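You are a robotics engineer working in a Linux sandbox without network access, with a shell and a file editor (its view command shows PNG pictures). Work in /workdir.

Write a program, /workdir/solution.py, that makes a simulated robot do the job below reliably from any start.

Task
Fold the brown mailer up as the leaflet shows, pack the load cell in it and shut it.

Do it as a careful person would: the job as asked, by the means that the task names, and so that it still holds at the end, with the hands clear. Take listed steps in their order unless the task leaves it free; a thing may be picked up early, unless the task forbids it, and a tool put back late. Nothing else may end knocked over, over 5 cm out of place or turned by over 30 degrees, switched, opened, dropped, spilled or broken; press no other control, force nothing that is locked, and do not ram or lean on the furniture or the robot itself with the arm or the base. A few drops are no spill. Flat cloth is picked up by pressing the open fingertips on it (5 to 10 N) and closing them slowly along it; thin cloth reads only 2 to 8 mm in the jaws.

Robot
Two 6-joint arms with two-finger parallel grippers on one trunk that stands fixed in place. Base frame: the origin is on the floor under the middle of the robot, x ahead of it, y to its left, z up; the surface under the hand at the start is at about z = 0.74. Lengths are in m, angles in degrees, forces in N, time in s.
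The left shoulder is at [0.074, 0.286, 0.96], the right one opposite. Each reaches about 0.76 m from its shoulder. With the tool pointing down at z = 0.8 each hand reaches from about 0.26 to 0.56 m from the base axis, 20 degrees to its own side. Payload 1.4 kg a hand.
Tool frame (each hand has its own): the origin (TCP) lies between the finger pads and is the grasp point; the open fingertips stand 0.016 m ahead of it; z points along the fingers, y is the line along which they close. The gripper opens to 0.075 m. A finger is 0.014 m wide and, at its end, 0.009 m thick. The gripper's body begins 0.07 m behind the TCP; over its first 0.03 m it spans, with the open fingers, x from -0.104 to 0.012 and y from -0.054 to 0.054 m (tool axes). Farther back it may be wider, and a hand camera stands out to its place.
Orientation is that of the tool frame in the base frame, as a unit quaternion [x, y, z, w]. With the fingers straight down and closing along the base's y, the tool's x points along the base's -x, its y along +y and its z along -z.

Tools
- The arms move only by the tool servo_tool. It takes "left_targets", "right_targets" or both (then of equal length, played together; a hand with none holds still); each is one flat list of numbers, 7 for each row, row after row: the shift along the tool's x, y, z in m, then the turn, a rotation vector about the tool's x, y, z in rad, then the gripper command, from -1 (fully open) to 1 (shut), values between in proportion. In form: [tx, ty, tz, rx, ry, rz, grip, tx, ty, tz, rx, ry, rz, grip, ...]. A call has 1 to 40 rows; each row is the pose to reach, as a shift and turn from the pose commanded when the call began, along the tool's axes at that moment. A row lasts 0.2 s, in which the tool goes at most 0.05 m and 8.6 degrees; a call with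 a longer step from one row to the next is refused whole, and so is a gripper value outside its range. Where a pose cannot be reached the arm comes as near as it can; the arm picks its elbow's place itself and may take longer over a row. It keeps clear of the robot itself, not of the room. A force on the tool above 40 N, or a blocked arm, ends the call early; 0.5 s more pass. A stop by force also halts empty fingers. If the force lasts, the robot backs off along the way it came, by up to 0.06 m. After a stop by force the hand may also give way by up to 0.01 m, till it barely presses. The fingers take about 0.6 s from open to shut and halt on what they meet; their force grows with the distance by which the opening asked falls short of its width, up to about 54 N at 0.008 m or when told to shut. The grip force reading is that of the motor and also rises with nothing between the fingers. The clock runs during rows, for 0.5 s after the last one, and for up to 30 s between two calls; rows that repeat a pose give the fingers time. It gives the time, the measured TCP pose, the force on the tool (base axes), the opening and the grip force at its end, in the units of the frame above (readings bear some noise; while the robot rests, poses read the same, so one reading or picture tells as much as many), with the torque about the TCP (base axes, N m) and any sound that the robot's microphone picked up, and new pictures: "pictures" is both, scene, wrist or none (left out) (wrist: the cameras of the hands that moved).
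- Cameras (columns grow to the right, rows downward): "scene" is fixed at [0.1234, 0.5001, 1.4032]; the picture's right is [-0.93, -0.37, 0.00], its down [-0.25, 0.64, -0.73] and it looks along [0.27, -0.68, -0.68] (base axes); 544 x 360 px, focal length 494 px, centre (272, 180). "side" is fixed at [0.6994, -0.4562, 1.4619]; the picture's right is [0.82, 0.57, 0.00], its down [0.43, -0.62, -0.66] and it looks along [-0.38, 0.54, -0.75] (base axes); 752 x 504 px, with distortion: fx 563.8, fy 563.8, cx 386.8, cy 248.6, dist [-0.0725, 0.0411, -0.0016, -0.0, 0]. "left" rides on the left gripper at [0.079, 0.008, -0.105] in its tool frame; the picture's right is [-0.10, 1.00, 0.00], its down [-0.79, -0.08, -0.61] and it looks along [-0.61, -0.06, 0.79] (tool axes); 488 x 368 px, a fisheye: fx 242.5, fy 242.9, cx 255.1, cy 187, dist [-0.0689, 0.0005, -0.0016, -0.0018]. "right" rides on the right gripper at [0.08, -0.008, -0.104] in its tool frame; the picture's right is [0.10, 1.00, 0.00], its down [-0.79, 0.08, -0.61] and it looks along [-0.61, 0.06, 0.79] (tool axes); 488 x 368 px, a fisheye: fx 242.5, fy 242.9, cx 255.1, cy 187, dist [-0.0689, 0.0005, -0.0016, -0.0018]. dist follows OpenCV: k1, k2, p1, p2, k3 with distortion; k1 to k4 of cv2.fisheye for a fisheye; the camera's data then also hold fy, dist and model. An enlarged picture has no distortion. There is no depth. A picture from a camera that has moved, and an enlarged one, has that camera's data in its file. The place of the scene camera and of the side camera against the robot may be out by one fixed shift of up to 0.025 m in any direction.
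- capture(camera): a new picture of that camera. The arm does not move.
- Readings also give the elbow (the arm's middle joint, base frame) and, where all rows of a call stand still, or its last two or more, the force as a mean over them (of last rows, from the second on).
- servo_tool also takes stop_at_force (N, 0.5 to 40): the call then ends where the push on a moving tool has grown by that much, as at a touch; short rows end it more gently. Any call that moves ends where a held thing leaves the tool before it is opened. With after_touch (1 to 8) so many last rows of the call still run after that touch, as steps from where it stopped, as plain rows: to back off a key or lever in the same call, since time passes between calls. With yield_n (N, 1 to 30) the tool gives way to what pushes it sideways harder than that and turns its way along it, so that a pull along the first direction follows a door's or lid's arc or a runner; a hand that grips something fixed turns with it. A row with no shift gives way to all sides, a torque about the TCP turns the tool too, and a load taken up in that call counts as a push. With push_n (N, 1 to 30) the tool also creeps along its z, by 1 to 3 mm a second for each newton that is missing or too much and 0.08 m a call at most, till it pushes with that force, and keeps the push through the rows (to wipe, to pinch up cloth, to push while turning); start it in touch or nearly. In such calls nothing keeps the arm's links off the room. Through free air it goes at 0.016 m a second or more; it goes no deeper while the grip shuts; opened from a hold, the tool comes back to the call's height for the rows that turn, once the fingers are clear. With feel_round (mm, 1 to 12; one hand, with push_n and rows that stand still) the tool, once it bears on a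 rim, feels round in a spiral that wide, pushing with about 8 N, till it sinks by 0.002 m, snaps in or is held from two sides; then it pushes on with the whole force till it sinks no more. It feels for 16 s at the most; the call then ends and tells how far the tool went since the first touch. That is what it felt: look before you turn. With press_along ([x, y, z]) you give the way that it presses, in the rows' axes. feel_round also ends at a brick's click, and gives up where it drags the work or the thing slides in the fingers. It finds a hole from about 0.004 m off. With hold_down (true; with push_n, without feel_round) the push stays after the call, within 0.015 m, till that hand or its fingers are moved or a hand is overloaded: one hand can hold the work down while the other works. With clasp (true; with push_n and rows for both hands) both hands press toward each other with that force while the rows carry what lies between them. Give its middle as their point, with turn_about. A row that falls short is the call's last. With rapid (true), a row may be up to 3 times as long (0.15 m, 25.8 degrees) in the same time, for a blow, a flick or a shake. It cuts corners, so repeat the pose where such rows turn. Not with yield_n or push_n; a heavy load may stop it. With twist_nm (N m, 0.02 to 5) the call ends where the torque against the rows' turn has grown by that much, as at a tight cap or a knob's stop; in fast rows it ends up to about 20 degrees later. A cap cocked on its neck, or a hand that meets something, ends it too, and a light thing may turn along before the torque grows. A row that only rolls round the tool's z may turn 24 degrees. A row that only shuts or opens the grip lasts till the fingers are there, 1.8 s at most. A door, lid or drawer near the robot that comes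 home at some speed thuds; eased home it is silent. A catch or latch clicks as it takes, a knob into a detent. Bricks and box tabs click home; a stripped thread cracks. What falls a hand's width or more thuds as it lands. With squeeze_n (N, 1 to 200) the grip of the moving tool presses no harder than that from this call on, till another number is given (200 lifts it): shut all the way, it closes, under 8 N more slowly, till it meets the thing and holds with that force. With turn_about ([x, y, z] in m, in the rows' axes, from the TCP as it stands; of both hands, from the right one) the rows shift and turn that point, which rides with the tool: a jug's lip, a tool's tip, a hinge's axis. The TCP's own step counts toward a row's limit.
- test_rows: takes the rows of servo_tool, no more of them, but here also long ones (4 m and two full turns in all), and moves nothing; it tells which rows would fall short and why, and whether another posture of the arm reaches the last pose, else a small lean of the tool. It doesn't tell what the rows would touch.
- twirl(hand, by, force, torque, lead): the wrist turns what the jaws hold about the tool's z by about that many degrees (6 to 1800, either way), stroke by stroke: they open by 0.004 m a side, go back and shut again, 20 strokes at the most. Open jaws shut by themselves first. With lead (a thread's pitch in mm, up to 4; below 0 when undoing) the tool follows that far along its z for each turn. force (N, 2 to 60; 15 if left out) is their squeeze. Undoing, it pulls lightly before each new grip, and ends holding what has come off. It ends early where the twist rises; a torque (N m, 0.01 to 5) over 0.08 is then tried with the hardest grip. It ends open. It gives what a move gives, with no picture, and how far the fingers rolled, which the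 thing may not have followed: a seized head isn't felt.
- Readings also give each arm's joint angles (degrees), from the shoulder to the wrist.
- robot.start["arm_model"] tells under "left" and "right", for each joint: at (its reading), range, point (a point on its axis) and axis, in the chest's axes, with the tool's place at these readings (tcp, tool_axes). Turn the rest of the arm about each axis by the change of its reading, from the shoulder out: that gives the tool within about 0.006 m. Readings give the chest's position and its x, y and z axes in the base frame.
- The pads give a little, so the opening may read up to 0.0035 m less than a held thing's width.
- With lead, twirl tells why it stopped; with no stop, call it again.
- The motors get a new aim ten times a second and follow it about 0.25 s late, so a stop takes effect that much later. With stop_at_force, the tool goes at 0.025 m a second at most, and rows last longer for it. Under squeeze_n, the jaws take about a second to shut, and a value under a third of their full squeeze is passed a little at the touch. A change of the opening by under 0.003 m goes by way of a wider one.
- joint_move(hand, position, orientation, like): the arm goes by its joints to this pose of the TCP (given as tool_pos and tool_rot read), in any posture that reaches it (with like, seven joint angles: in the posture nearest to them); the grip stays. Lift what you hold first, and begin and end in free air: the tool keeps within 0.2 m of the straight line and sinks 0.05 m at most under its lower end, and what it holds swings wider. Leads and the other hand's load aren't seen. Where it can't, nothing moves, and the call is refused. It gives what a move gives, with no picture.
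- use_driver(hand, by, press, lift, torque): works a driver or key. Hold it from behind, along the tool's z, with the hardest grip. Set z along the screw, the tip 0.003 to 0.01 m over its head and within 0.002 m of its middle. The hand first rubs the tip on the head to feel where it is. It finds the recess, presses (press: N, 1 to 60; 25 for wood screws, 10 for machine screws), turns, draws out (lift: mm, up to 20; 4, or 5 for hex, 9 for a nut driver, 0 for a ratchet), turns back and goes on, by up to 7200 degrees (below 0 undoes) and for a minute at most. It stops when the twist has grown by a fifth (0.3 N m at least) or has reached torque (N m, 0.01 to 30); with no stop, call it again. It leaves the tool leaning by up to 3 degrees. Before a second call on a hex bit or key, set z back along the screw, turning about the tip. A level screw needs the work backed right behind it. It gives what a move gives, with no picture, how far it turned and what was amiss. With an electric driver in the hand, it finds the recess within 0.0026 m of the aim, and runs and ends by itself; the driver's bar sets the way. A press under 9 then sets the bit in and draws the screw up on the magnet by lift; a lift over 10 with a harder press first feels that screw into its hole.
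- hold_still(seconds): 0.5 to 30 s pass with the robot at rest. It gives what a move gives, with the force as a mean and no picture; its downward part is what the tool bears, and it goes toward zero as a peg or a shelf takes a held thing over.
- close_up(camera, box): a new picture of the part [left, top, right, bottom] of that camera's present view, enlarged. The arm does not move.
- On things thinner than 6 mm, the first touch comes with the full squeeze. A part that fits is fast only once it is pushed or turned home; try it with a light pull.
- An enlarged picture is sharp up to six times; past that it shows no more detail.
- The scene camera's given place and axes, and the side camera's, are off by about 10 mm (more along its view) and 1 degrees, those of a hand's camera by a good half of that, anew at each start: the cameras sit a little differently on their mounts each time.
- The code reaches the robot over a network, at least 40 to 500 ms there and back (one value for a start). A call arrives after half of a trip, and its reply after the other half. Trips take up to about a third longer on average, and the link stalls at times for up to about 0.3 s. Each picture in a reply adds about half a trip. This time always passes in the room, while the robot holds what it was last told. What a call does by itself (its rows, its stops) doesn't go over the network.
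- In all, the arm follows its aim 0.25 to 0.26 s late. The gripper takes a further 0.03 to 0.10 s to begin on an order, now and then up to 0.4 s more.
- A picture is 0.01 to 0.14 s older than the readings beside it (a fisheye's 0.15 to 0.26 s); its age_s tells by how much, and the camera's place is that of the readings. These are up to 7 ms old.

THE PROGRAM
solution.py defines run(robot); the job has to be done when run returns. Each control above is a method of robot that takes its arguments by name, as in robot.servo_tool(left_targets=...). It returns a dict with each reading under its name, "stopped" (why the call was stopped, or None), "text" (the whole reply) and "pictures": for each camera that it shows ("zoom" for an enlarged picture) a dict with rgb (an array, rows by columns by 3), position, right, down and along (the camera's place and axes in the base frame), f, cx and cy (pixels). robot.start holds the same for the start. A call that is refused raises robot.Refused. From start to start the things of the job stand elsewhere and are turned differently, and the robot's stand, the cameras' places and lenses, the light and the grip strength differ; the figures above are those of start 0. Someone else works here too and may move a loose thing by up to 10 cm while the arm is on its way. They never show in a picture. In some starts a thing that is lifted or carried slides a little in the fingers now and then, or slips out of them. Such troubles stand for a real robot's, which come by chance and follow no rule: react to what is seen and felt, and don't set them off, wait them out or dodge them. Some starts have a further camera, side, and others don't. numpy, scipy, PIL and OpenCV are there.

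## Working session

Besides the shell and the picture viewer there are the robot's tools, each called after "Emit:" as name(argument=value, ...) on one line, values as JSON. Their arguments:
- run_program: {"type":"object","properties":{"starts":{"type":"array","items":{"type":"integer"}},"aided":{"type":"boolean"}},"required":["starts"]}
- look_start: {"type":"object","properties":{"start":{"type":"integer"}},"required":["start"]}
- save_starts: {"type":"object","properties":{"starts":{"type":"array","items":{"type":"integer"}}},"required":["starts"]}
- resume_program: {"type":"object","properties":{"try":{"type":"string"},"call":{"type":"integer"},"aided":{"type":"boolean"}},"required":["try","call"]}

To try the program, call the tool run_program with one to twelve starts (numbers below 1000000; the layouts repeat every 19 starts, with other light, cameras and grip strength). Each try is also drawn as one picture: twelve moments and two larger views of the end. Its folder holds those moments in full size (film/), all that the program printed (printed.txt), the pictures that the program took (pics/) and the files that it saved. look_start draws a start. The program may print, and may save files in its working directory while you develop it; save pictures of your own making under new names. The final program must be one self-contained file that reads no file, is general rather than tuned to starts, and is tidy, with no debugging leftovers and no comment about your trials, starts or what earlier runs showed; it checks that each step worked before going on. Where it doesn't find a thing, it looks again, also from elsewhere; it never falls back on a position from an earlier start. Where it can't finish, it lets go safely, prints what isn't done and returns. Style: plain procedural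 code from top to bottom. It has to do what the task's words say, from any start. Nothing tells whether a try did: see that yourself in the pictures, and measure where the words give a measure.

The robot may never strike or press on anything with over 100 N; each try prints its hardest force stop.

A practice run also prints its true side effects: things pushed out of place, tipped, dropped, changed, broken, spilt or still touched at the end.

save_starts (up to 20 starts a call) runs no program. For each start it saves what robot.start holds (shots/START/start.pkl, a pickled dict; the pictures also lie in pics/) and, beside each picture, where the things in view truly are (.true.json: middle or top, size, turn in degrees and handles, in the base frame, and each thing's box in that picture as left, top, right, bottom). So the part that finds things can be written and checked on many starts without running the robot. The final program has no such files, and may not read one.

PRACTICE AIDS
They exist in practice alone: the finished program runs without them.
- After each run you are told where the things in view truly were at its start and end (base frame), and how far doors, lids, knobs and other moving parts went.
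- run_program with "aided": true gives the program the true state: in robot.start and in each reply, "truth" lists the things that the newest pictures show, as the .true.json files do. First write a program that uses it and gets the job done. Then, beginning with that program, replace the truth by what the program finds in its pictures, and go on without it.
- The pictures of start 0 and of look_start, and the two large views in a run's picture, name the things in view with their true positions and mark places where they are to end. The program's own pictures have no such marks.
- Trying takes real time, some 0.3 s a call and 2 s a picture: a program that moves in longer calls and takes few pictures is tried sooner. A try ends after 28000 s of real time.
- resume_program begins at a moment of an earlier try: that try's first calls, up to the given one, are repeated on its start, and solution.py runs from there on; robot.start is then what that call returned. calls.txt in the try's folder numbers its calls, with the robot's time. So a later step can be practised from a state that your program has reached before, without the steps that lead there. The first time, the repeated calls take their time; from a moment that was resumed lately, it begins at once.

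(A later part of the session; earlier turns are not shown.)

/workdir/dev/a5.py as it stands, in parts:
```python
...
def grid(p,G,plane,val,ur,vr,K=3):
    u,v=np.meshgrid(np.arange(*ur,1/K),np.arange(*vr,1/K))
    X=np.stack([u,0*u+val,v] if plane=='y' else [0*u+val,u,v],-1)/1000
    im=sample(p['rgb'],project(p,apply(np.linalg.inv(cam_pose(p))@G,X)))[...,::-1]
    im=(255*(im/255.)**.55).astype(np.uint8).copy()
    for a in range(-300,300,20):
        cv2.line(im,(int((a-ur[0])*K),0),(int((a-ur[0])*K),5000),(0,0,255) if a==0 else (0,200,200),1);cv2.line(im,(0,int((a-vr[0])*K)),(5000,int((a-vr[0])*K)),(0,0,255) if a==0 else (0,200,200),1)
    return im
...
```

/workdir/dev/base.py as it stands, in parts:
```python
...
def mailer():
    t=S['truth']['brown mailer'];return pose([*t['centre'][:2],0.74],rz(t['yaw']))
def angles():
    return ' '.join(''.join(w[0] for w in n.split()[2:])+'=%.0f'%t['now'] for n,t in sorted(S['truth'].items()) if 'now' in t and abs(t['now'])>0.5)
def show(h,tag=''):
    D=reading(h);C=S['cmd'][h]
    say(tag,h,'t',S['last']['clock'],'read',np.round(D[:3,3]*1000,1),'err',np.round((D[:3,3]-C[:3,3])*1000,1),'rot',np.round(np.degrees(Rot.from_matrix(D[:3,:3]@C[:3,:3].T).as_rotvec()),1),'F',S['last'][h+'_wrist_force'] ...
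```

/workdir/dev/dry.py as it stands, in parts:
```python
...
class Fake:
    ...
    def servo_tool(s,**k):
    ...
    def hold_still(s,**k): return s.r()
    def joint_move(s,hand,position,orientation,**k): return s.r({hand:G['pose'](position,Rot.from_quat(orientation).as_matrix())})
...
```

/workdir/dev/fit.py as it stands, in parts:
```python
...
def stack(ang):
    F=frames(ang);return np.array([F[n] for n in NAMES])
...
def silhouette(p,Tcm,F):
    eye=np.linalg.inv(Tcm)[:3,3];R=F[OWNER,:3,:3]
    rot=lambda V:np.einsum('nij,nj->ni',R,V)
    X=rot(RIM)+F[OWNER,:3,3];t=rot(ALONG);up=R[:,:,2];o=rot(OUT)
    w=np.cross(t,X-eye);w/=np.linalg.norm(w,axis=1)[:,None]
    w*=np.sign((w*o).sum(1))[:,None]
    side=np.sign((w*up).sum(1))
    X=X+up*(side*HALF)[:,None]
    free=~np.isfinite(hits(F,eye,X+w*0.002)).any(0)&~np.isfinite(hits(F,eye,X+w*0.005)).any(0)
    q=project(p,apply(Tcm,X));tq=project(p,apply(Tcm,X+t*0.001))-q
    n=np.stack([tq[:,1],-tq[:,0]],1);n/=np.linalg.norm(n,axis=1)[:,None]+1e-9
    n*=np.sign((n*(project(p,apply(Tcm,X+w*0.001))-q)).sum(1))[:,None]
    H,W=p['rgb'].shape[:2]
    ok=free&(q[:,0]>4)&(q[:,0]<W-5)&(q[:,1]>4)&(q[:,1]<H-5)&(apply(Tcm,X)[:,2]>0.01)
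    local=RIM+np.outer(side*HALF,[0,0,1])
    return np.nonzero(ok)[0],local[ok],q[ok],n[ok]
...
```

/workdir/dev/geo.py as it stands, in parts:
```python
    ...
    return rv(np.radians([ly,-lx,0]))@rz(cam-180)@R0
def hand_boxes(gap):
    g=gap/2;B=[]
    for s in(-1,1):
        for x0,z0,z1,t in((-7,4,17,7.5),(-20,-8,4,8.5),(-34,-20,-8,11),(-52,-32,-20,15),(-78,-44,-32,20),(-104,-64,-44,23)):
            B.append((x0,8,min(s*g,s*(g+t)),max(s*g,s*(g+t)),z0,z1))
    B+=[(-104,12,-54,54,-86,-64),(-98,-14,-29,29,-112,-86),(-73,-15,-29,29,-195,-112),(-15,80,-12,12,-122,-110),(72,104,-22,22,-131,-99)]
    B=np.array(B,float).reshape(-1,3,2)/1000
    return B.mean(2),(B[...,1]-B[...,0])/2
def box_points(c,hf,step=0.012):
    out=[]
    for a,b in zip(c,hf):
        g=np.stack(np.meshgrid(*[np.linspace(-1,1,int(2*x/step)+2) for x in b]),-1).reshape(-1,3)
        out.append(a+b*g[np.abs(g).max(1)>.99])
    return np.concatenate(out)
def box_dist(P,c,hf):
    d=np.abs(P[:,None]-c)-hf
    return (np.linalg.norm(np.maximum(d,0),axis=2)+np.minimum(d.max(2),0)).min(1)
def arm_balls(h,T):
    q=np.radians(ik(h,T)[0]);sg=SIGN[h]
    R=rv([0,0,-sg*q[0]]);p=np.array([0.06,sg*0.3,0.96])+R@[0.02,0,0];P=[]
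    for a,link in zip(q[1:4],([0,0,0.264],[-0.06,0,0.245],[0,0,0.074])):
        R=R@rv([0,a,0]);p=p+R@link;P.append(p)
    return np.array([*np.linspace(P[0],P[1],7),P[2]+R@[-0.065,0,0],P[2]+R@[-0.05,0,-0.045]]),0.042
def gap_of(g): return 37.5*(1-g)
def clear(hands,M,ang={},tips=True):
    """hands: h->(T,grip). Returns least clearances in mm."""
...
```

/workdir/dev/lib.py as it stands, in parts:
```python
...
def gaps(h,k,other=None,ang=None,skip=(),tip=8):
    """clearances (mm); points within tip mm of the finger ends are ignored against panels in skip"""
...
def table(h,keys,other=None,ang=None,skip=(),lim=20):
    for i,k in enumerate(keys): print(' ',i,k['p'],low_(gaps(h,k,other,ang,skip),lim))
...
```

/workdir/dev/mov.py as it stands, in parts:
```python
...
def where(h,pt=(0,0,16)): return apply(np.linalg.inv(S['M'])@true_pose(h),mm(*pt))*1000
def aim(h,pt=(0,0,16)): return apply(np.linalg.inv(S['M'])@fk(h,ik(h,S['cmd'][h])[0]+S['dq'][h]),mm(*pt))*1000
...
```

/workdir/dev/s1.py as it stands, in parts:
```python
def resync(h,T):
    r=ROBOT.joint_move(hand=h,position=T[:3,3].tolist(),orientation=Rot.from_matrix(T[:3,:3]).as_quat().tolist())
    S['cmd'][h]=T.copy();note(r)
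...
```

```bash
mkdir -p /workdir/src; cd /workdir/src; df -h /workdir | tail -1
cat > p1.py <<'E'
"""Fold a flat mailer (FEFCO 0427) as its leaflet shows, pack the load cell in it and shut it.

Lengths are in mm, angles in degrees, forces in N. The mailer's own frame lies under the middle of its
base, with x to its right, y towards the lid and z up. The hand cameras find the mailer and the angles of
its creases by fitting a model of it to their pictures; the same fit checks each fold.
"""
from itertools import product

import cv2
import numpy as np
from numpy.linalg import inv, norm
from scipy.optimize import least_squares
from scipy.spatial.transform import Rotation

HANDS = ('left', 'right')
OTHER = {'left': 'right', 'right': 'left'}
SIDE = {'left': -1, 'right': 1}     # the side of the mailer that a hand works on
TAG = {'left': 'L', 'right': 'R'}
TABLE = 740
CARD = 2.8
CELL_RADIUS, CELL_HEIGHT = 26, 36

S = {}                              # all that the program knows of the robot and the room


class Trouble(Exception):
    """A step did not go as meant."""


# ---------------------------------------------------------------- geometry

def cos(a):
    return np.cos(np.radians(a))


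def sin(a):
    return np.sin(np.radians(a))


def rx(a):
    c, s = cos(a), sin(a)
    return np.array([[1, 0, 0], [0, c, -s], [0, s, c]])


def ry(a):
    c, s = cos(a), sin(a)
    return np.array([[c, 0, s], [0, 1, 0], [-s, 0, c]])


def rz(a):
    c, s = cos(a), sin(a)
    return np.array([[c, -s, 0], [s, c, 0], [0, 0, 1]])


def spin(vector):
    return cv2.Rodrigues(np.radians(np.array(vector, float)))[0]


def spin_of(turn):
    return np.degrees(Rotation.from_matrix(turn).as_rotvec())


def pose(place, turn=np.eye(3)):
    matrix = np.eye(4)
    matrix[:3, :3], matrix[:3, 3] = turn, place
    return matrix


def twist(v):
    return pose(v[:3], spin(v[3:6]))


def apply(matrix, points):
    return np.asarray(points) @ matrix[:3, :3].T + matrix[:3, 3]


def on_table(x, y, yaw):
    return pose([x, y, TABLE], rz(yaw))


def azimuth(v):
    return np.degrees(np.arctan2(v[1], v[0]))


def planar(frame):
    return np.array([frame[0, 3], frame[1, 3], azimuth(frame[:3, 0])])


def wrap(a):
    return (a + 180) % 360 - 180


def unit(v):
    return v / (norm(v, axis=-1, keepdims=True) + 1e-9)


# ---------------------------------------------------------------- the arms

LIMITS = np.array([[-148, 173], [-88, 118], [2, 175], [-88, 88], [2, 178], [-118, 118]], float)
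STIFFNESS = np.array([80, 80, 80, 10, 10, 10]) * 1000.0     # N mm a radian
LINKS = np.array([[0, 0, 264], [-60, 0, 245], [0, 0, 74]])
WRIST_TO_TOOL = np.array([44.1, 0, 166.3])


def shoulder(hand):
    return np.array([60, -300 * SIDE[hand], 960])


def forward(hand, q):
    """The tool's pose at these joint angles."""
    s = SIDE[hand]
    turn = rz(s * q[0])
    place = shoulder(hand) + turn @ [20, 0, 0]
    for angle, link in zip(q[1:4], LINKS):
        turn = turn @ ry(angle)
        place = place + turn @ link
    turn = turn @ rx(s * (q[4] - 90)) @ rz(s * q[5])
    return pose(place + turn @ WRIST_TO_TOOL, turn)


def inverse(hand, tool):
    """The joint angles for this pose of the tool, and how far they stay from the arm's limits."""
    s = SIDE[hand]
    wrist = tool[:3, 3] - tool[:3, :3] @ WRIST_TO_TOOL - shoulder(hand)
    heading = azimuth(wrist)
    turn = rz(-heading) @ tool[:3, :3]
    pitch = azimuth([turn[2, 2], turn[0, 2]]) % 360
    roll = -np.degrees(np.arcsin(np.clip(turn[1, 2], -1, 1)))
    rest = rx(-roll) @ ry(-pitch) @ turn
    out = np.hypot(*wrist[:2]) - 20 - LINKS[2, 2] * sin(pitch)
    up = wrist[2] - LINKS[2, 2] * cos(pitch)
    upper, fore = norm(LINKS[:2], axis=1)
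    stretch = (out ** 2 + up ** 2 - upper ** 2 - fore ** 2) / (2 * upper * fore)
    bend = np.degrees(np.arccos(np.clip(stretch, -1, 1)))
    lift = azimuth([up, out]) - azimuth([upper + fore * cos(bend), fore * sin(bend)])
    elbow = bend + azimuth([LINKS[1, 2], -LINKS[1, 0]])
    q = np.array([s * heading, lift, elbow, pitch - lift - elbow, 90 + s * roll, s * azimuth(rest[:, 0])])
    return q, min((q - LIMITS[:, 0]).min(), (LIMITS[:, 1] - q).min(), (0.985 - stretch) * 200)


def jacobian(hand, q, point):
    here = apply(forward(hand, q), point)
    moved = [apply(forward(hand, q + 0.01 * step), point) for step in np.eye(6)]
    return (np.array(moved) - here).T / np.radians(0.01)


def reading(hand):
    reply = S['reply']
    return pose(np.array(reply[hand + '_tool_pos']) * 1000,
                Rotation.from_quat(reply[hand + '_tool_rot']).as_matrix())


def tool_pose(hand):
    """Where the tool truly is: its reading, corrected by the calibrated joint offsets."""
    return forward(hand, inverse(hand, reading(hand))[0] + S['offsets'][hand])


def opening(hand):
    return S['reply'][hand + '_opening'] * 1000


# ---------------------------------------------------------------- the mailer

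def mirror(outline):
    return [(-x, y) for x, y in outline[::-1]]


def lay_out_panels():
    """Each panel of the flat blank: its parent, a point and the axis of its crease, and its outline."""
    middle = {
        'base': (None, 0, 1, [(73.2, -44), (73.2, 44)]),
        'front': ('base', -44, -1, [(0.1, -81.5), (5.4, -83), (9.4, -86.9), (10.9, -92.4), (70.2, -92.4),
                                    (70.2, -44)]),
        'back': ('base', 44, 1, [(70.2, 44), (70.2, 93.2)]),
        'lid': ('back', 93.2, 1, [(62.3, 93.2), (62.3, 177.6)]),
        'flap': ('lid', 177.6, 1, [(57.2, 177.6), (57.2, 199), (55.6, 207), (51, 213.8), (44.3, 218.4),
                                   (36.2, 220)])}
    paired = {
        'outer': ('base', 73.2, [(73.2, -44), (79, -45.4), (122.3, -45.4), (122.3, 45.4), (79, 45.4),
                                 (73.2, 44)]),
        'top': ('outer', 122.3, [(122.3, -41.2), (129.2, -41.2), (129.2, 41.2), (122.3, 41.2)]),
        'inner': ('top', 129.2, [(129.2, -41.2), (175.7, -38.4), (175.7, -10), (178.7, -8), (178.7, 8),
                                 (175.7, 10), (175.7, 38.4), (129.2, 41.2)]),
        'frontear': ('front', 70.2, [(70.2, -90.2), (84.5, -89.5), (109.6, -75), (109.6, -50.5), (106, -47),
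                                     (70.2, -47)]),
        'backear': ('back', 70.2, [(70.2, 47), (106, 47), (109.6, 50.5), (109.6, 75.5), (84.5, 90),
                                   (70.2, 90.8)]),
        'wing': ('lid', 62.3, [(62.3, 95.8), (69, 97), (76, 101), (83, 107), (89.5, 113.5), (96, 122),
                               (101.8, 131.5), (101.8, 157), (62.3, 170.5)])}
    panels = {name: (parent, np.array([0, y, 0]), np.array([way, 0, 0]), np.array(half + mirror(half)))
              for name, (parent, y, way, half) in middle.items()}
    for (name, (parent, x, outline)), hand in product(paired.items(), HANDS):
        s, tag = SIDE[hand], TAG[hand]
        panels[name + tag] = (parent if parent in middle else parent + tag, np.array([s * x, 0, 0]),
                              np.array([0, -s, 0]), np.array(outline if s > 0 else mirror(outline)))
    return panels


def rim_points(spacing):
    """Points all along the panels' outlines: place, the step along the outline there, and the panel."""
    places, steps, owners = [], [], []
    for index, (_, _, _, outline) in enumerate(PANELS.values()):
        outline = np.c_[outline, np.zeros(len(outline))]
        for a, b in zip(outline, np.roll(outline, -1, 0)):
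            count = max(1, int(norm(b - a) / spacing))
            places += [a + (b - a) * (i + 0.5) / count for i in range(count)]
            steps += [(b - a) / count] * count
            owners += [index] * count
    return np.array(places), np.array(steps), np.array(owners)


PANELS = lay_out_panels()
FINE_RIM, COARSE_RIM = rim_points(4), rim_points(10)
STENCIL_ORIGIN = np.array([200, 150])
STENCILS = np.array([cv2.fillPoly(np.zeros((800, 800), np.uint8),
                                  [np.int32((outline + STENCIL_ORIGIN) * 16)], 1, shift=3)
                     for _, _, _, outline in PANELS.values()])


def panel_frames(angles):
    """For each panel, the pose that takes it from the flat blank to its place at these crease angles."""
    frames = {'base': pose([0, 0, CARD / 2])}
    for name, (parent, point, axis, _) in PANELS.items():
        if parent:
            turn = spin(axis * angles.get(name, 0))
            frames[name] = frames[parent] @ pose(point - turn @ point, turn)
    return frames


def placed_panels(frame, angles):
    return frame @ np.array(list(panel_frames(angles).values()))


def place_points(frames, points, owners):
    return np.einsum('nij,nj->ni', frames[owners, :3, :3], points) + frames[owners, :3, 3]


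def first_hit(frames, points, faces):
    """Where rays from the origin first meet card; 1 is at the given points, infinity is nowhere."""
    back = inv(frames)
    eye, rays = back[:, :3, 3], points @ back[:, :3, :3].transpose(0, 2, 1)
    nearest = np.full(len(points), np.inf)
    for face in faces:
        along = (face - eye[:, 2:]) / np.where(abs(rays[..., 2]) < 1e-6, 1e-6, rays[..., 2])
        spot = np.clip((eye[:, None, :2] + along[..., None] * rays[..., :2] + STENCIL_ORIGIN) * 2 + 0.5, 0, 799)
        column, row = spot.astype(int).transpose(2, 0, 1)
        met = (STENCILS[np.arange(len(frames))[:, None], row, column] > 0) & (along > 0)
        nearest = np.minimum(nearest, np.where(met, along, np.inf).min(0))
    return nearest


E
cat > p2.py <<'E'
# ---------------------------------------------------------------- pictures

MAT_HUE = np.array([-0.17, 0, -0.13])       # log of the mat's colour over its green, after white balance
GRID_STEP = 4
GRID = np.mgrid[100:900:GRID_STEP, -500:600:GRID_STEP].transpose(1, 2, 0).astype(float)


def stated_camera(picture):
    left, _, right = np.linalg.svd(np.stack([picture['right'], picture['down'], picture['along']], 1))
    return pose(np.array(picture['position']) * 1000, left @ right)


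def project(lens, points):
    """The fisheye's pixels for points given in its own frame."""
    off = np.hypot(points[..., 0], points[..., 1]) + 1e-9
    angle = np.minimum(np.arctan2(off, points[..., 2]), 1.4)
    scale = angle * np.polyval([*lens['dist'][::-1], 1], angle ** 2) / off
    return points[..., :2] * scale[..., None] * [lens['f'], lens['fy']] + [lens['cx'] - 0.5, lens['cy'] - 0.5]


def sample(image, pixels):
    flat = pixels.reshape(-1, pixels.shape[-2], 2).astype(np.float32)
    return cv2.remap(image, flat[..., 0], flat[..., 1], cv2.INTER_LINEAR).reshape(
        *pixels.shape[:-1], *image.shape[2:])


def white_balance(picture):
    """Gains that give the mat, the greenest large thing in view, its standard hue."""
    pixels = cv2.GaussianBlur(picture['rgb'].astype(np.float32), (0, 0), 2).reshape(-1, 3)
    pixels = pixels[pixels[:, 1] > 0.6 * np.percentile(pixels[:, 1], 75)]
    hue = np.log((pixels + 1) / (pixels[:, 1:2] + 1))
    mat = hue[:, 0] < np.percentile(hue[:, 0], 12)
    for _ in range(3):
        mat = norm(hue - np.median(hue[mat], 0), axis=1) < 0.07
    return np.exp(MAT_HUE - np.median(hue[mat], 0)).astype(np.float32)


def make_view(hand, picture):
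    """A picture with its camera's pose and with maps of what its pixels show."""
    rgb = cv2.GaussianBlur(picture['rgb'] * S['gains'][hand], (0, 0), 0.7)
    red, green, blue = cv2.GaussianBlur(rgb, (0, 0), 0.8).transpose(2, 0, 1) + 2
    u, w = np.log(red / green), np.log(blue / green)
    mat = (u < -0.07) & (w > -0.4) & (w < 0.05) & (green > 35)
    level = np.median(green[mat]) if mat.sum() > 2000 else 120
    card = (u - 0.35 * w > 0.17) & (u < 0.42) & (w > -0.65) & (green > 0.25 * level)
    dark = (green < 0.5 * level) & ~card & (u > -0.13) | (green < 0.25 * level)
    mat &= ~dark
    shade = np.log(cv2.GaussianBlur(rgb.mean(2), (0, 0), 1.2) + 5)
    evidence = np.select([card, mat, dark], [1, -1, 0], -0.5).astype(np.float32)
    return {
        'hand': hand, 'joints': inverse(hand, reading(hand))[0], 'grey': rgb.mean(2),
        'lens': {name: picture[name] for name in ('f', 'fy', 'cx', 'cy', 'dist')},
        'card': np.float32(card), 'mat': np.float32(mat), 'open': np.float32(~dark),
        'tape': np.float32((w < -0.55) & (u > -0.1) & (u < 0.3) & (green > 0.7 * level)),
        'metal': np.float32((abs(u - 0.02) < 0.09) & (w > -0.14) & (green > 0.7 * level)),
        'backdrop': rgb[..., 1] - 0.82 * rgb[..., 0], 'level': level,
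        'evidence': evidence, 'small': cv2.resize(evidence, None, fx=0.5, fy=0.5, interpolation=cv2.INTER_AREA),
        'slope': np.dstack(np.gradient(shade)[::-1]).astype(np.float32)}


def camera_pose(view):
    hand = view['hand']
    return forward(hand, view['joints'] + S['offsets'][hand]) @ S['mounts'][hand]


def from_above(views, layer, height=0, grid=GRID):
    """A layer of these views, as a map on a level plane; and how many of the views see each place."""
    points = np.dstack([grid, np.full(grid.shape[:2], TABLE + height)])
    total, seen = np.zeros((2, *grid.shape[:2]), np.float32)
    for view in views:
        pixels = project(view['lens'], apply(inv(camera_pose(view)), points))
        total += sample(view[layer] * view['open'], pixels)
        seen += sample(view['open'], pixels)
    return total / np.maximum(seen, 1), seen


def find_blank(views):
    """The rough pose of the flat blank, wherever it lies, and the share of it that shows as card."""
    evidence, _ = from_above(views, 'evidence')
    outlines = [outline for _, _, _, outline in PANELS.values()]
    best = (-np.inf, None)
    for yaw in range(0, 360, 6):
        shape = np.zeros((121, 121), np.float32)
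        for outline in outlines:
            corners = (outline @ rz(yaw)[:2, :2].T)[:, ::-1] / GRID_STEP + 60
            cv2.fillPoly(shape, [np.int32(corners * 8)], 1, shift=3)
        fringe = cv2.dilate(shape, np.ones((7, 7))) - shape
        score = cv2.filter2D(evidence, -1, (shape - 0.3 * fringe) / shape.sum(), borderType=cv2.BORDER_CONSTANT)
        spot = np.unravel_index(score.argmax(), score.shape)
        if score[spot] > best[0]:
            best = (score[spot], on_table(*GRID[spot], yaw))
    return best[1], best[0]


def find_work_area(views):
    """The bounds of the free mat: near and left edges, the leaflet's foot, and the tape on the right."""
    mat, _ = from_above(views, 'mat')
    tape, _ = from_above(views, 'tape')
    xs, ys = GRID[:, 0, 0], GRID[0, :, 1]
    beside_mat = cv2.blur(mat, (13, 1)) > 0.4
    stripe = cv2.blur((tape * beside_mat).sum(0, keepdims=True), (5, 1))[0]
    if stripe.max() < 6:
        return None
    tape_y = ys[stripe.argmax()]
    free = (mat > 0.5) & (ys > tape_y)
    free = cv2.morphologyEx(np.uint8(free), cv2.MORPH_OPEN, np.ones((3, 3))) > 0
    columns, rows = free[:, free.sum(0) > 10].T, free[free.sum(1) > 10]
    return {'tape': tape_y,
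            'near': np.percentile([xs[column][0] for column in columns], 25),
            'far': np.percentile([xs[column][-1] for column in columns], 65),
            'left': np.percentile([ys[row][-1] for row in rows], 75)}


def find_disc(views, grid, height):
    """The place on the grid that looks most like the cell's bright round top, and how much it does."""
    step = grid[1, 0, 0] - grid[0, 0, 0]
    metal, _ = from_above(views, 'metal', height, grid)
    half = int(40 / step)
    radius = np.hypot(*np.mgrid[-half:half + 1, -half:half + 1]) * step
    disc, ring = radius < CELL_RADIUS, (radius >= CELL_RADIUS) & (radius < 38)
    kernel = np.float32(disc / disc.sum() - ring / ring.sum())
    score = cv2.filter2D(metal, -1, kernel, borderType=cv2.BORDER_REPLICATE)
    spot = np.unravel_index(score.argmax(), score.shape)
    return grid[spot], score[spot]


# ---------------------------------------------------------------- fitting the model to a picture

def overlap(view, frames):
    """How much card, less how much mat, the picture shows within the model's silhouette."""
    places, _, owners = COARSE_RIM
    pixels = project(view['lens'], place_points(frames, places, owners))
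    shape = np.zeros(view['small'].shape, np.uint8)
    for outline in np.split(np.int32(pixels * 4), np.flatnonzero(np.diff(owners)) + 1):
        cv2.fillPoly(shape, [outline], 1, shift=3)
    return 4 * float((view['small'] * shape).sum())


def edge_support(view, frames):
    """The length of the model's visible edges that the picture bears out, less the rest."""
    places, steps, owners = COARSE_RIM
    points = place_points(frames, places, owners)
    visible = first_hit(frames, points, [0]) > 1 - 4 / norm(points, axis=1)
    pixels = project(view['lens'], points)
    along = project(view['lens'], place_points(frames, places + steps, owners)) - pixels
    across = unit(along[:, ::-1] * [1, -1])
    beside = pixels[:, None] + np.array([-1.5, 0, 1.5])[:, None] * across[:, None]
    contrast = abs((sample(view['slope'], beside) * across[:, None]).sum(2)).max(1)
    weight = visible * sample(view['open'], beside).min(1) * norm(along, axis=1)
    return float(weight @ (np.minimum(contrast / 0.04, 1) - 0.4))


def rough_fit(view, frame, angles, spreads, slack):
    """Search over the mailer's place on the table, and over the angles named in spreads."""
    camera, names = inv(camera_pose(view)), list(spreads)
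    start = np.r_[planar(frame), [angles.get(name, 0) for name in names]]
    spread = np.r_[slack, slack, slack / 3, list(spreads.values())]

    def score(v, edges):
        frames = placed_panels(camera @ on_table(*v[:3]), {**angles, **dict(zip(names, v[3:]))})
        total = overlap(view, frames) - 40 * (((v - start) / spread) ** 2).sum()
        return total + 6 * edge_support(view, frames) if edges else total

    def best_of(v, changes, edges):
        return max((v + change for change in changes), key=lambda trial: score(trial, edges))

    axes = np.eye(len(start))
    shifts = product(*[np.linspace(-1, 1, 7) * 2.5 * slack] * 2, np.linspace(-1, 1, 5) * 0.7 * slack)
    v = best_of(start, [np.array(shift) @ axes[:3] for shift in shifts], False)
    for step, edges in ((10, False), (5, False), (2.5, False), (2, True), (1, True)):
        for _ in range(2):
            for axis in axes[:3] * [[1], [1], [0.5]]:
                v = best_of(v, np.outer([0, -step, step], axis), edges)
        for i in range(3, len(v)):
            trials = start[i] - v[i] + np.arange(-2.5 * spread[i], 2.5 * spread[i] + 1, 5)
            nearby = np.array([0, -2, -1, 1, 2]) * step
            v = best_of(v, np.outer(np.r_[nearby, trials] if step in (10, 2) else nearby, axes[i]), edges)
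    return on_table(*v[:3]), {**angles, **dict(zip(names, v[3:]))}


def silhouette(view, frames):
    """The rim points that stand against the backdrop, with their panels, pixels and outward normals."""
    places, steps, owners = FINE_RIM
    turns = frames[owners, :3, :3]
    points, along = place_points(frames, places, owners), np.einsum('nij,nj->ni', turns, unit(steps))
    outward = unit(np.cross(along, points))
    outward *= np.sign((outward * np.cross(along, turns[:, :, 2])).sum(1, keepdims=True))
    places = places + np.outer(np.sign((outward * turns[:, :, 2]).sum(1)), [0, 0, CARD / 2])
    points = place_points(frames, places, owners)
    free = np.all([np.isinf(first_hit(frames, points + outward * d, [-CARD / 2, CARD / 2])) for d in (2, 5)], 0)
    pixels = project(view['lens'], points)
    normals = unit((project(view['lens'], points + along) - pixels)[:, ::-1] * [1, -1])
    normals *= np.sign((normals * (project(view['lens'], points + outward) - pixels)).sum(1, keepdims=True))
    free &= sample(view['open'], pixels[:, None] + np.array([[-4], [4]]) * normals[:, None]).min(1) > 0.9
    return places[free], owners[free], pixels[free], normals[free]


def find_edges(view, pixels, normals, reach):
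    """How far along each normal the card ends in the picture, and whether it is found to."""
    steps = np.arange(-reach - 3, reach + 3.1, 0.5)
    line = pixels[:, None] + steps[:, None] * normals[:, None]
    backdrop, evidence = sample(view['backdrop'], line), sample(view['evidence'], line)
    rise, steps = backdrop[:, 8:-4] - backdrop[:, 4:-8], steps[6:-6]
    fits = (evidence[:, :-12] > 0.3) & (evidence[:, 12:] < -0.3)
    score = np.where(fits, rise, 0) * np.exp(-0.5 * (steps / reach) ** 2)
    i, j = np.arange(len(pixels)), np.clip(score.argmax(1), 1, len(steps) - 2)
    a, b, c = rise[i, j - 1], rise[i, j], rise[i, j + 1]
    offsets = steps[j] + 0.25 * np.clip((c - a) / np.maximum(2 * b - a - c, 1e-6), -2, 2)
    return offsets, score[i, j] > 0.025 * view['level']


def fine_fit(view, frame, angles, names, level=True):
    """Pull the model's silhouette onto the card's edges; also gives the share of it that agrees."""
    camera = inv(camera_pose(view))
    spread = np.r_[[10, 10, 0.3, 0.1, 0.1, 3] if level else [20, 20, 20, 8, 8, 8], [1.5] * len(names)]

    def model(v):
        return frame @ twist(v), {**angles, **{name: angles[name] + d for name, d in zip(names, v[6:])}}

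    def panels(v):
        there, bent = model(v)
        return placed_panels(camera @ there, bent)

    v = np.zeros(len(spread))
    for reach in (8, 5, 3, 3) if level else (20, 14, 9, 6, 4, 3, 3):
        places, owners, pixels, normals = silhouette(view, panels(v))
        if len(places) < 40:
            return frame, angles, 0
        offsets, found = find_edges(view, pixels, normals, reach)
        moved = [project(view['lens'], place_points(panels(v + d), places, owners)) for d in np.eye(len(v)) / 100]
        slopes = ((np.array(moved) - pixels) * normals).sum(2).T * 100
        change = np.zeros(len(v))
        for _ in range(5):
            weighted = slopes.T * found / (1 + ((offsets - slopes @ change) / (0.2 * reach)) ** 2)
            change = np.linalg.solve(weighted @ slopes + np.diag(spread ** -2), weighted @ offsets - v / spread ** 2)
        v = v + change
    return *model(v), np.mean(found & (abs(offsets - slopes @ change) < 1.5))


E
cat > ../dev/t1.py <<'E'
import pickle,json,glob,time
for f in ('p1','p2'): exec(open(f'/workdir/src/{f}.py').read())
np.set_printoptions(suppress=True,linewidth=200,precision=1)
ims=[]
for s in range(19):
    st=pickle.load(open(f'/workdir/shots/{s}/start.pkl','rb'));T={}
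    for f in glob.glob(f'/workdir/shots/{s}/**/*.true.json',recursive=True):
        for t in json.load(open(f))['things']: T[t['name']]=t
    S['reply']=st;S['offsets']={h:np.zeros(6) for h in HANDS};S['gains']={h:white_balance(st['pictures'][h]) for h in HANDS}
    S['mounts']={h:inv(reading(h))@stated_camera(st['pictures'][h]) for h in HANDS}
    V=[make_view(h,st['pictures'][h]) for h in HANDS];t=T['brown mailer'];tr=np.array([*np.array(t['centre'][:2])*1000,t['yaw']])
    out=[]
    for v in V:
        F,sc=find_blank([v]);t0=time.time();G,_,q=fine_fit(v,F,{},[],False);d=planar(F)-tr;d[2]=wrap(d[2]);out.append(f'{d} {sc:.2f} q{q:.2f}')
    A=find_work_area(V);c,cs=find_disc(V,GRID[20:170,30:160],36)
    print(s,*out,A and {k:int(x) for k,x in A.items()},c-np.array(T['load cell']['centre'][:2])*1000,'%.2f'%cs)
    if s in (1,3,5,9,12,14,17,18):
        v=V[s%2==0];im=np.dstack([v['metal']*255,v['mat']*120+v['tape']*255+v['metal']*255,v['card']*200+v['tape']*255+v['metal']*255]).clip(0,255)+(v['open']*40)[...,None];ims.append(im.clip(0,255).astype(np.uint8))
cv2.imwrite('/workdir/pics/a.png',cv2.resize(np.vstack([np.hstack(ims[:4]),np.hstack(ims[4:])]),None,fx=.75,fy=.75,interpolation=cv2.INTER_AREA))
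E
python3 ../dev/t1.py
```

```text
/dev/vda        252G  2.4G   79G   3% /
0 [-2. -6. -0.] 0.95 q1.00 [-10.  26.  -0.] 0.90 q0.98 {'tape': -224, 'near': 148, 'far': 612, 'left': 251} [ 4. -6.] 0.55
1 [-11.  -6.  -5.] 0.89 q1.00 [-15.   6.   1.] 1.02 q0.98 {'tape': -196, 'near': 236, 'far': 604, 'left': 276} [-15.  -9.] 0.56
2 [ 24. -57.   7.] 0.90 q0.95 [-4. 19.  1.] 0.88 q0.97 {'tape': -228, 'near': 196, 'far': 640, 'left': 260} [-9. 11.] 0.86
3 [-13.   1.  -2.] 0.65 q0.96 [-13.  33.   4.] 0.82 q0.99 {'tape': -116, 'near': 188, 'far': 584, 'left': 336} [-16.  21.] 0.60
4 [  8. -24.   0.] 0.87 q0.97 [ -4. -36.   0.] 0.58 q0.98 {'tape': -172, 'near': 252, 'far': 740, 'left': 304} [-34. -38.] 0.60
5 [4. 1. 4.] 0.81 q1.00 [  0. -11.   4.] 0.90 q0.95 {'tape': -32, 'near': 300, 'far': 760, 'left': 420} [127.  58.] 0.50
6 [ 1. 12. -2.] 0.96 q0.98 [13. 28. -2.] 0.46 q1.00 {'tape': -80, 'near': 180, 'far': 556, 'left': 388} [-9. 17.] 0.58
7 [5. 0. 6.] 0.90 q0.92 [-23. -28.   6.] 0.72 q0.93 {'tape': -100, 'near': 154, 'far': 588, 'left': 328} [246. 227.] 0.53
8 [ 1.  2. -5.] 0.95 q0.99 [ 5. -6.  1.] 0.88 q0.96 {'tape': -148, 'near': 252, 'far': 684, 'left': 332} [12.  0.] 0.61
9 [-11.  14.  -1.] 0.82 q0.99 [-11.  -6.  -1.] 0.83 q1.00 {'tape': -244, 'near': 192, 'far': 524, 'left': 216} [105.  82.] 0.57
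10 [-16.  17.   1.] 0.94 q0.99 [8. 9. 1.] 0.99 q0.96 {'tape': -140, 'near': 192, 'far': 632, 'left': 344} [13.  5.] 0.72
11 [-8. 17.  1.] 0.91 q0.99 [-12. -11.   1.] 0.91 q0.99 {'tape': -200, 'near': 196, 'far': 532, 'left': 296} [114. 212.] 0.44
12 [ -2. -16.   1.] 1.00 q0.99 [-6. 16.  1.] 1.00 q0.99 {'tape': -176, 'near': 244, 'far': 656, 'left': 260} [325. -32.] 0.63
13 [10. -8. -2.] 0.96 q1.00 [-10.   4.  -2.] 0.79 q0.95 {'tape': -96, 'near': 252, 'far': 660, 'left': 368} [11. -9.] 0.71
14 [ 3. 21.  1.] 0.74 q0.98 [19. 21. -5.] 0.42 q0.95 {'tape': -40, 'near': 204, 'far': 544, 'left': 436} [311.  73.] 0.43
15 [ 13. -19.  -1.] 0.95 q0.99 [ 1.  5. -1.] 0.45 q0.95 {'tape': -100, 'near': 212, 'far': 644, 'left': 352} [-8.  1.] 0.76
16 [12.  1.  2.] 0.78 q1.00 [-52. -19.   2.] 0.75 q0.97 {'tape': -124, 'near': 220, 'far': 516, 'left': 316} [ 33. 198.] 0.54
17 [5. 1. 0.] 0.88 q1.00 [-19.  -7.   0.] 0.86 q0.97 {'tape': -48, 'near': 244, 'far': 648, 'left': 432} [ 2. -6.] 0.72
18 [ 5. 10.  0.] 0.88 q0.96 [-11.  30.   6.] 0.81 q0.99 {'tape': -48, 'near': 288, 'far': 748, 'left': 391} [ 87. -56.] 0.53
```

View /workdir/pics/a.png

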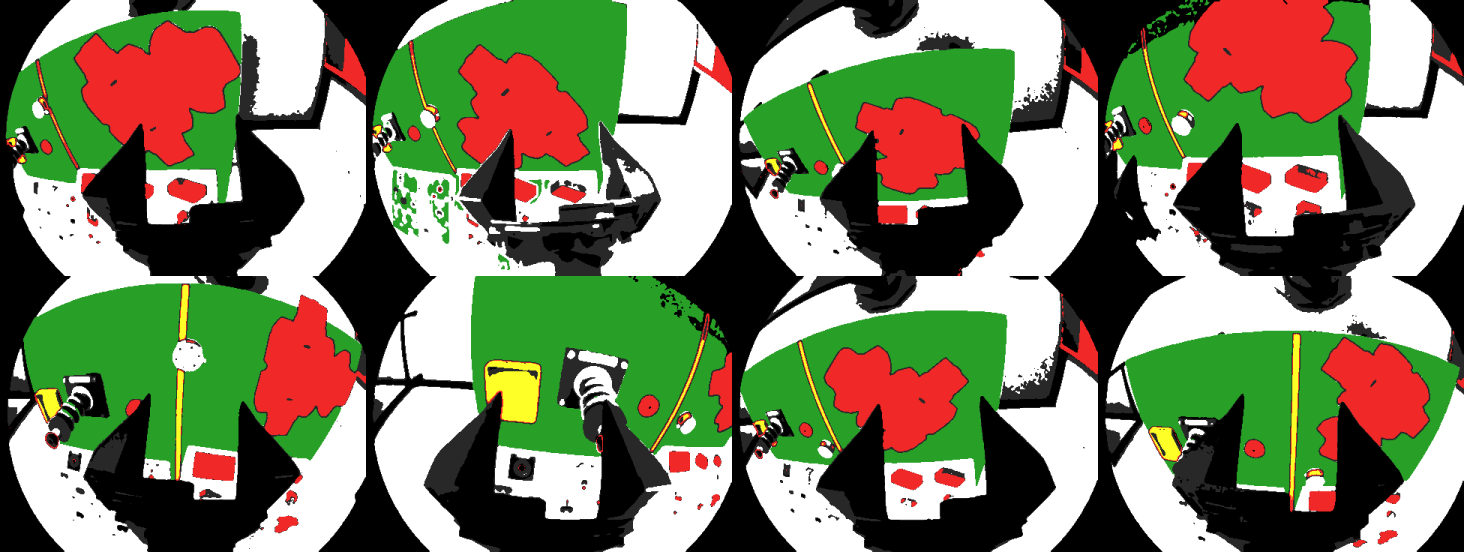

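```bash
cd /workdir; python3 - <<'E'
import pickle,glob
seen=set()
for f in sorted(glob.glob('runs/*/log.pkl')):
    try: L=pickle.load(open(f,'rb'))
    except Exception as e: continue
    for l in L:
        r=l[1]
        if not isinstance(r,dict): continue
        for k in r:
            if not k.startswith(('left_','right_','chest','text','clock','truth','pictures','arm_model')) and r[k] is not None:
                s=(k[:25] if k!='stopped' else r[k][-70:])
                if s not in seen: seen.add(s);print(f[5:8],k,'=',str(r[k])[:260])
E
grep -h '!!' runs/*/out.txt | cut -c1-250 | sort | uniq | head -8
```

```text
006 left = [[-1.          0.          0.          0.3179    ]
 [ 0.          0.999968    0.00799987  0.106     ]
 [ 0.          0.00799987 -0.999968    0.9518    ]
 [ 0.          0.          0.          1.        ]]
006 right = [[-9.99998000e-01  1.99990000e-03 -1.39993000e-05  2.61800000e-01]
 [ 1.99990000e-03  9.99900005e-01 -1.39993000e-02 -4.66000000e-01]
 [-1.39993000e-05 -1.39993000e-02 -9.99902005e-01  9.88200000e-01]
 [ 0.00000000e+00  0.00000000e+00  0.00000000e+00  1.000000
008 left joints allow a turn about the tool's z of = [120.0, -120.0]
008 right joints allow a turn about the tool's z of = [120.0, -120.0]
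009 taken = 
009 3.56 times; it has an f, cx and cy of its own = 
010 2.99 times; it has an f, cx and cy of its own = 
011 left hand out of reach, approached as far as the arm can = row 3 (row 3: the arm would meet the robot's body; short by 0.002 m and 5.0 degrees)
016 3.86 times; it has an f, cx and cy of its own = 
019 stopped = stopped in row 1 (left hand): the force on the tool passed its limit at 40 N (the readings are from after the stop); the commanded pose is now the measured one
019 stops so far = 1, the hardest at 40 N
019 stopped in row 1 (left hand) = the force on the tool passed its limit at 40 N (the readings are from after the stop); the commanded pose is now the measured one
024 the left wrist leant on something, up to 6 N = 
028 2.52 times; it has an f, cx and cy of its own = 
028 2.44 times; it has an f, cx and cy of its own = 
029 3.76 times; it has an f, cx and cy of its own = 
029 stopped in row 3 (left hand) = the force on the tool passed its limit at 40 N (the readings are from after the stop); the commanded pose is now the measured one
030 4.71 times; it has an f, cx and cy of its own = 
033 2.50 times; it has an f, cx and cy of its own = 
035 stopped = stopped in row 3 (right hand): the held thing left the tool; the commanded pose is now the measured one
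035 stopped in row 3 (right hand) = the held thing left the tool; the commanded pose is now the measured one
036 3.33 times; it has an f, cx and cy of its own = 
038 5.67 times; it has an f, cx and cy of its own = 
038 3.24 times; it has an f, cx and cy of its own = 
038 5.55 times; it has an f, cx and cy of its own = 
038 3.14 times; it has an f, cx and cy of its own = 
040 heard = click
040 stopped in row 5 (right hand) = the held thing left the tool; the commanded pose is now the measured one
046 2.51 times; it has an f, cx and cy of its own = 
047 2.54 times; it has an f, cx and cy of its own = 
049 stopped in row 4 (left hand) = the held thing left the tool; the commanded pose is now the measured one
053 stopped in row 4 (right hand) = the held thing left the tool; the commanded pose is now the measured one
053 right hand out of reach, approached as far as the arm can = row 4 (row 4: the arm would meet the other arm; short by 0.003 m and 3.0 degrees)
053 the right forearm leant on something, up to 6 N = 
054 3.38 times; it has an f, cx and cy of its own = 
054 6.41 times; it has an f, cx and cy of its own = 
057 4.25 times; it has an f, cx and cy of its own = 
057 7.98 times; it has an f, cx and cy of its own = 
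061 4.22 times; it has an f, cx and cy of its own = 
062 4.28 times; it has an f, cx and cy of its own = 
062 7.99 times; it has an f, cx and cy of its own = 
!! heard click
!! left hand out of reach, approached as far as the arm can row 1 (row 1: the arm can't take that pose from this posture; short by 0.0 m and 7.0 degrees)
!! left hand out of reach, approached as far as the arm can row 1 (row 1: the arm would meet the robot's body; short by 0.003 m and 0.0 degrees)
!! left hand out of reach, approached as far as the arm can row 1 (row 1: the arm would meet the robot's body; short by 0.003 m and 6.0 degrees)
!! left hand out of reach, approached as far as the arm can row 1 (row 1: the arm would meet the robot's body; short by 0.003 m and 7.0 degrees)
!! left hand out of reach, approached as far as the arm can row 1 (row 1: the arm would meet the robot's body; short by 0.007 m and 0.0 degrees)
!! left hand out of reach, approached as far as the arm can row 1 (row 1: the arm would meet the robot's body; short by 0.008 m and 0.0 degrees)
!! left hand out of reach, approached as far as the arm can row 1 (row 1: the arm would meet the robot's body; short by 0.008 m and 7.0 degrees)
```

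```bash
cd /workdir/src
python3 - <<'E'
s=open('p1.py').read()
s=s.replace('''def reading(hand):''','''def hand_boxes(gap):
    """The hand as boxes in the tool's frame (middles and half sizes): fingers, body, wrist and camera."""
    slices = ((-7, 4, 17, 7.5), (-20, -8, 4, 8.5), (-34, -20, -8, 11), (-52, -32, -20, 15),
              (-78, -44, -32, 20), (-104, -64, -44, 23))
    boxes = [(x, 8, *sorted([s * gap / 2, s * (gap / 2 + thick)]), z0, z1)
             for x, z0, z1, thick in slices for s in (-1, 1)]
    boxes += [(-104, 12, -54, 54, -86, -64), (-98, -14, -29, 29, -112, -86), (-73, -15, -29, 29, -240, -112),
              (-15, 80, -12, 12, -122, -110), (72, 104, -22, 22, -131, -99)]
    boxes = np.reshape(boxes, (-1, 3, 2))
    return boxes.mean(2), np.ptp(boxes, axis=2) / 2


def hand_corners(tool, gap):
    middles, halves = hand_boxes(gap)
    return apply(tool, middles[:, None] + halves[:, None] * np.array(list(product((-1, 1), repeat=3))))


def box_distance(points, middles, halves):
    outside = abs(points[:, None] - middles) - halves
    return (norm(np.maximum(outside, 0), axis=2) + np.minimum(outside.max(2), 0)).min()


def reading(hand):''')
open('p1.py','w').write(s)
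s=open('p2.py').read()
s=s.replace('''def make_view(hand, picture):''','''def hidden_by_hands(hand, picture):
    """The pixels of this hand's picture that its own fingers and the other hand cover."""
    camera = inv(tool_pose(hand) @ S['mounts'][hand])
    mask = np.zeros(picture['rgb'].shape[:2], np.uint8)
    for owner, count in ((hand, 13), (OTHER[hand], None)):
        for corners in apply(camera, hand_corners(tool_pose(owner), opening(owner)))[:count]:
            if corners[:, 2].min() > 5:
                points = (corners[:, None] + corners).reshape(-1, 3)
                cv2.fillConvexPoly(mask, cv2.convexHull(np.int32(project(picture, points))), 1)
    return mask > 0


def make_view(hand, picture):''')
s=s.replace('''    mat &= ~dark
''','''    dark |= hidden_by_hands(hand, picture) & ~card & (u > -0.13)
    mat &= ~dark
''')
open('p2.py','w').write(s)
E
cat > p3.py <<'E'
# ---------------------------------------------------------------- key poses

END = np.array([0, 0, 17.5])        # between the fingertips
X, Y, Z = np.eye(3)
FLOOR_PLAN = on_table(0, 0, 0)
DECK = np.array([[0, 0, 860]]), np.array([[207, 410, 25]])      # the robot's own deck, as a box


def key(place, turn, point=END, gap=0, push=(0, 0, 0), frame=None):
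    """A point of the tool at a place in the mailer's frame, with the hand's turn, its gap and its push."""
    return {'frame': S['mailer'] if frame is None else frame, 'place': np.array(place, float), 'turn': turn,
            'point': np.array(point, float), 'gap': gap, 'push': np.array(push, float)}


def vary(k, by=(0, 0, 0), **changes):
    return {**k, 'place': k['place'] + by, **changes}


def eased(k, by=(0, 0, 0), **changes):
    return vary(k, by, push=np.zeros(3), **changes)


def backed(k, distance, up=0):
    return eased(k, up * Z - distance * k['turn'][:, 2])


def key_pose(k):
    return k['frame'] @ pose(k['place'] - k['turn'] @ k['point'], k['turn'])


def lean(camera, towards, by):
    """Fingers down and the camera at one azimuth; then the hand leant over towards another."""
    return rz(towards) @ ry(by) @ rz(camera - towards) @ rx(180)


def tip(turn, way, gap=0, finger=None):
    """The point of the fingertips that leads that way; with finger, of the finger on that side alone."""
    x, y, _ = np.tanh(8 * turn.T @ way)
    if finger is None:
        return np.array([7 * x, (gap / 2 + 7.5) * y, END[2]])
    return np.array([7 * x, np.sign(turn[:, 1] @ finger) * (gap / 2 + 3.75) + 3.75 * y, END[2]])


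def on_panel(name, x, y, angles, off=0):
    """A point of the flat blank's underside, or that far off it, as it lies now; and the way it folds."""
    frame = panel_frames(angles)[name]
    return apply(frame, [x, y, -CARD / 2 - off]), frame[:3, 2]


def touch(name, x, y, angles, turn, off=0, force=0, gap=0, finger=None):
    place, way = on_panel(name, x, y, angles, off)
    return key(place, turn, tip(turn, way, gap, finger), gap, force * way)


def fingertips(hand, point=END):
    return apply(inv(S['mailer']) @ tool_pose(hand), point)


def command(hand, k):
    """The pose to ask for, so that the soft arm comes to this key and pushes as it says."""
    q, _ = inverse(hand, key_pose(k))
    give = np.zeros(6)
    if k['push'].any():
        give = np.degrees(jacobian(hand, q, k['point']).T @ k['frame'][:3, :3] @ k['push'] / STIFFNESS)
    return forward(hand, q - S['offsets'][hand] + give)


def leeway(hand, k):
    """The least room that the arm has at this key: to its limits, the deck, the table and what stands there."""
    tool, area = key_pose(k), S['area']
    q, margin = inverse(hand, tool)
    if margin < -4:
        return 3 * margin
    corners = hand_corners(tool, k['gap'])
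    every, body = corners.reshape(-1, 3), corners[10:].reshape(-1, 3)
    x, y, height = (body - TABLE * Z).T
    beyond_tape = np.maximum(height - 190, (height - (area['tape'] - 50 - y)) / 1.4)
    leaflet = area['far'] + 0.3 * (every[:, 2] - TABLE) - every[:, 0]
    margin = min(margin, inverse(hand, forward(hand, q - S['offsets'][hand]))[1])
    return min(3 * margin, box_distance(every, *DECK), height.min() + 5, beyond_tape.min() + 10, leaflet.min())


def room_beside(hand, k):
    """The distance from this key's hand to the other hand and to the mailer."""
    tool, other = key_pose(k), OTHER[hand]
    places, _, owners = COARSE_RIM
    card = place_points(placed_panels(S['mailer'], S['angles']), places, owners)
    theirs = hand_corners(tool_pose(other), opening(other)).reshape(-1, 3)
    mine = hand_corners(tool, k['gap']).reshape(-1, 3)
    return min(box_distance(apply(inv(tool), np.r_[card, theirs]), *hand_boxes(k['gap'])),
               box_distance(apply(inv(tool_pose(other)), mine), *hand_boxes(opening(other))))


def room_for(hand, keys):
    return min(leeway(hand, k) for k in keys)


# ---------------------------------------------------------------- motion

def note(reply):
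    S['reply'] = reply
    return reply


def set_aim(hand, aim):
    """Go to this pose by the joints, which also settles what the commanded pose is after a stop."""
    try:
        note(S['robot'].joint_move(hand=hand, position=(aim[:3, 3] / 1000).tolist(),
                                   orientation=Rotation.from_matrix(aim[:3, :3]).as_quat().tolist()))
        S['aim'][hand] = aim
    except S['robot'].Refused:
        S['aim'][hand] = reading(hand)


def play(paths, pictures='none', **options):
    """Run a list of (pose, gap) rows for each hand named."""
    length = max(map(len, paths.values()))
    paths = {hand: rows + rows[-1:] * (length - len(rows)) for hand, rows in paths.items()}
    count, targets = min(length, 40), {}
    for hand, rows in paths.items():
        steps = [(inv(S['aim'][hand]) @ aim, gap) for aim, gap in rows[:count]]
        targets[hand + '_targets'] = [float(x) for step, gap in steps for x in (
            *step[:3, 3] / 1000, *np.radians(spin_of(step[:3, :3])), np.clip(1 - gap / 37.5, -1, 1))]
    try:
        reply = note(S['robot'].servo_tool(pictures=pictures if count == length else 'none', **targets, **options))
    except S['robot'].Refused as refusal:
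        raise Trouble(f'a move was refused: {refusal}')
    stop = reply['stopped'] or next((name for name in reply if 'out of reach' in name), None)
    if stop and 'left the tool' not in stop:
        for hand in HANDS:
            S['gap'][hand] = opening(hand)
            set_aim(hand, reading(hand))
        raise Trouble(stop)
    done = int(stop.split('row ')[1].split()[0]) if stop else count
    for hand, rows in paths.items():
        S['aim'][hand], S['gap'][hand] = rows[done - 1]
    if stop:                        # card that gives way in the jaws is told as a lost hold
        aims = dict(S['aim'])
        for hand in HANDS:
            set_aim(hand, aims[hand])
        done -= 1
    if done < length:
        return play({hand: rows[done:] for hand, rows in paths.items()}, pictures, **options)
    return reply


def straight_rows(hand, keys, step=30, turn=7, hold=0):
    rows, start, gap = [], S['aim'][hand], S['gap'][hand]
    for k in keys:
        goal = command(hand, k)
        if inverse(hand, key_pose(k))[1] < -5 or inverse(hand, goal)[1] < 0.3:
            raise Trouble(f'the {hand} hand cannot reach')
        shift, swing = goal[:3, 3] - start[:3, 3], spin_of(start[:3, :3].T @ goal[:3, :3])
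        count = max(1, int(np.ceil(max(norm(shift) / step, norm(swing) / turn))))
        rows += [(pose(start[:3, 3] + u * shift, start[:3, :3] @ spin(u * swing)), gap + u * (k['gap'] - gap))
                 for u in np.arange(1, count + 1) / count]
        start, gap = goal, k['gap']
    return rows + rows[-1:] * hold


def move(hand, *keys, step=30, turn=7, hold=0, **options):
    return play({hand: straight_rows(hand, keys, step, turn, hold)}, **options)


def move_both(keys, step=30, turn=7, hold=0, **options):
    return play({hand: straight_rows(hand, [k], step, turn, hold) for hand, k in keys.items()}, **options)


def travel(hand, k, hold=1, **options):
    """Through free air, with all joints turning evenly; the path is raised where it would sink."""
    start, goal = S['aim'][hand], command(hand, k)
    a, b = inverse(hand, start)[0], inverse(hand, goal)[0]
    if inverse(hand, key_pose(k))[1] < -5 or inverse(hand, goal)[1] < 0.3:
        raise Trouble(f'the {hand} hand cannot reach')
    rows, last = [], start
    for u in np.linspace(0, 1, 201):
        here = forward(hand, a + u * (b - a)) if u < 1 else goal
        here[2, 3] = max(here[2, 3], start[2, 3] + u * (goal[2, 3] - start[2, 3]))
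        change = inv(last) @ here
        if u == 1 or norm(change[:3, 3]) > 36 or np.trace(change[:3, :3]) < 1 + 2 * cos(6.5):
            rows.append((here, k['gap']))
            last = here
    return play({hand: rows + rows[-1:] * hold}, **options)


def wait(seconds):
    note(S['robot'].hold_still(seconds=seconds))


def park_key(hand):
    return key((280, -300 * SIDE[hand], 250), lean(180, 0, 0), END, 75, frame=FLOOR_PLAN)


def park(hand):
    travel(hand, park_key(hand), 0, squeeze_n=200)


def pinch_shut(hand, k, what, squeeze=45):
    """Close the fingers at this key and make sure that one sheet of card is between them."""
    move(hand, eased(k, gap=0), hold=1, squeeze_n=squeeze)
    if not 0.7 < opening(hand) < 4.5:
        raise Trouble(f'the {hand} hand missed the {what}')


def stand_back():
    """Open the fingers a little, draw them out along their own length and take both hands away."""
    S['holds'].clear()
    for hand in HANDS:
        try:
            k = key((0, 0, 0), np.eye(3), (0, 0, 0), min(opening(hand) + 20, 75), frame=tool_pose(hand))
            if k['frame'][2, 3] < TABLE + 190:
                move(hand, k, hold=2, squeeze_n=200)
                out = backed(k, 60)
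                move(hand, out, step=15)
                move(hand, vary(out, k['frame'][2, :3] * 60))
            park(hand)
        except Trouble:
            set_aim(hand, key_pose(park_key(hand)))


# ---------------------------------------------------------------- looking

def towards_shoulder(hand, place):
    return azimuth(shoulder(hand)[:2] - place[:2])


def sight_keys(hand, target, options, least=25):
    """Of these (camera, towards, by, distance), those from which the hand can look at a place on the table."""
    home = towards_shoulder(hand, target)
    for camera, towards, by, distance in options:
        point = S['mounts'][hand][:3, 3] + distance * np.array([-sin(22), 0, cos(22)])
        k = key(target - TABLE * Z, lean(home + camera, home + towards, by), point, 75, frame=FLOOR_PLAN)
        if leeway(hand, k) > least and (S['mailer'] is None or room_beside(hand, k) > 35):
            yield k


def snapshot(hand, k):
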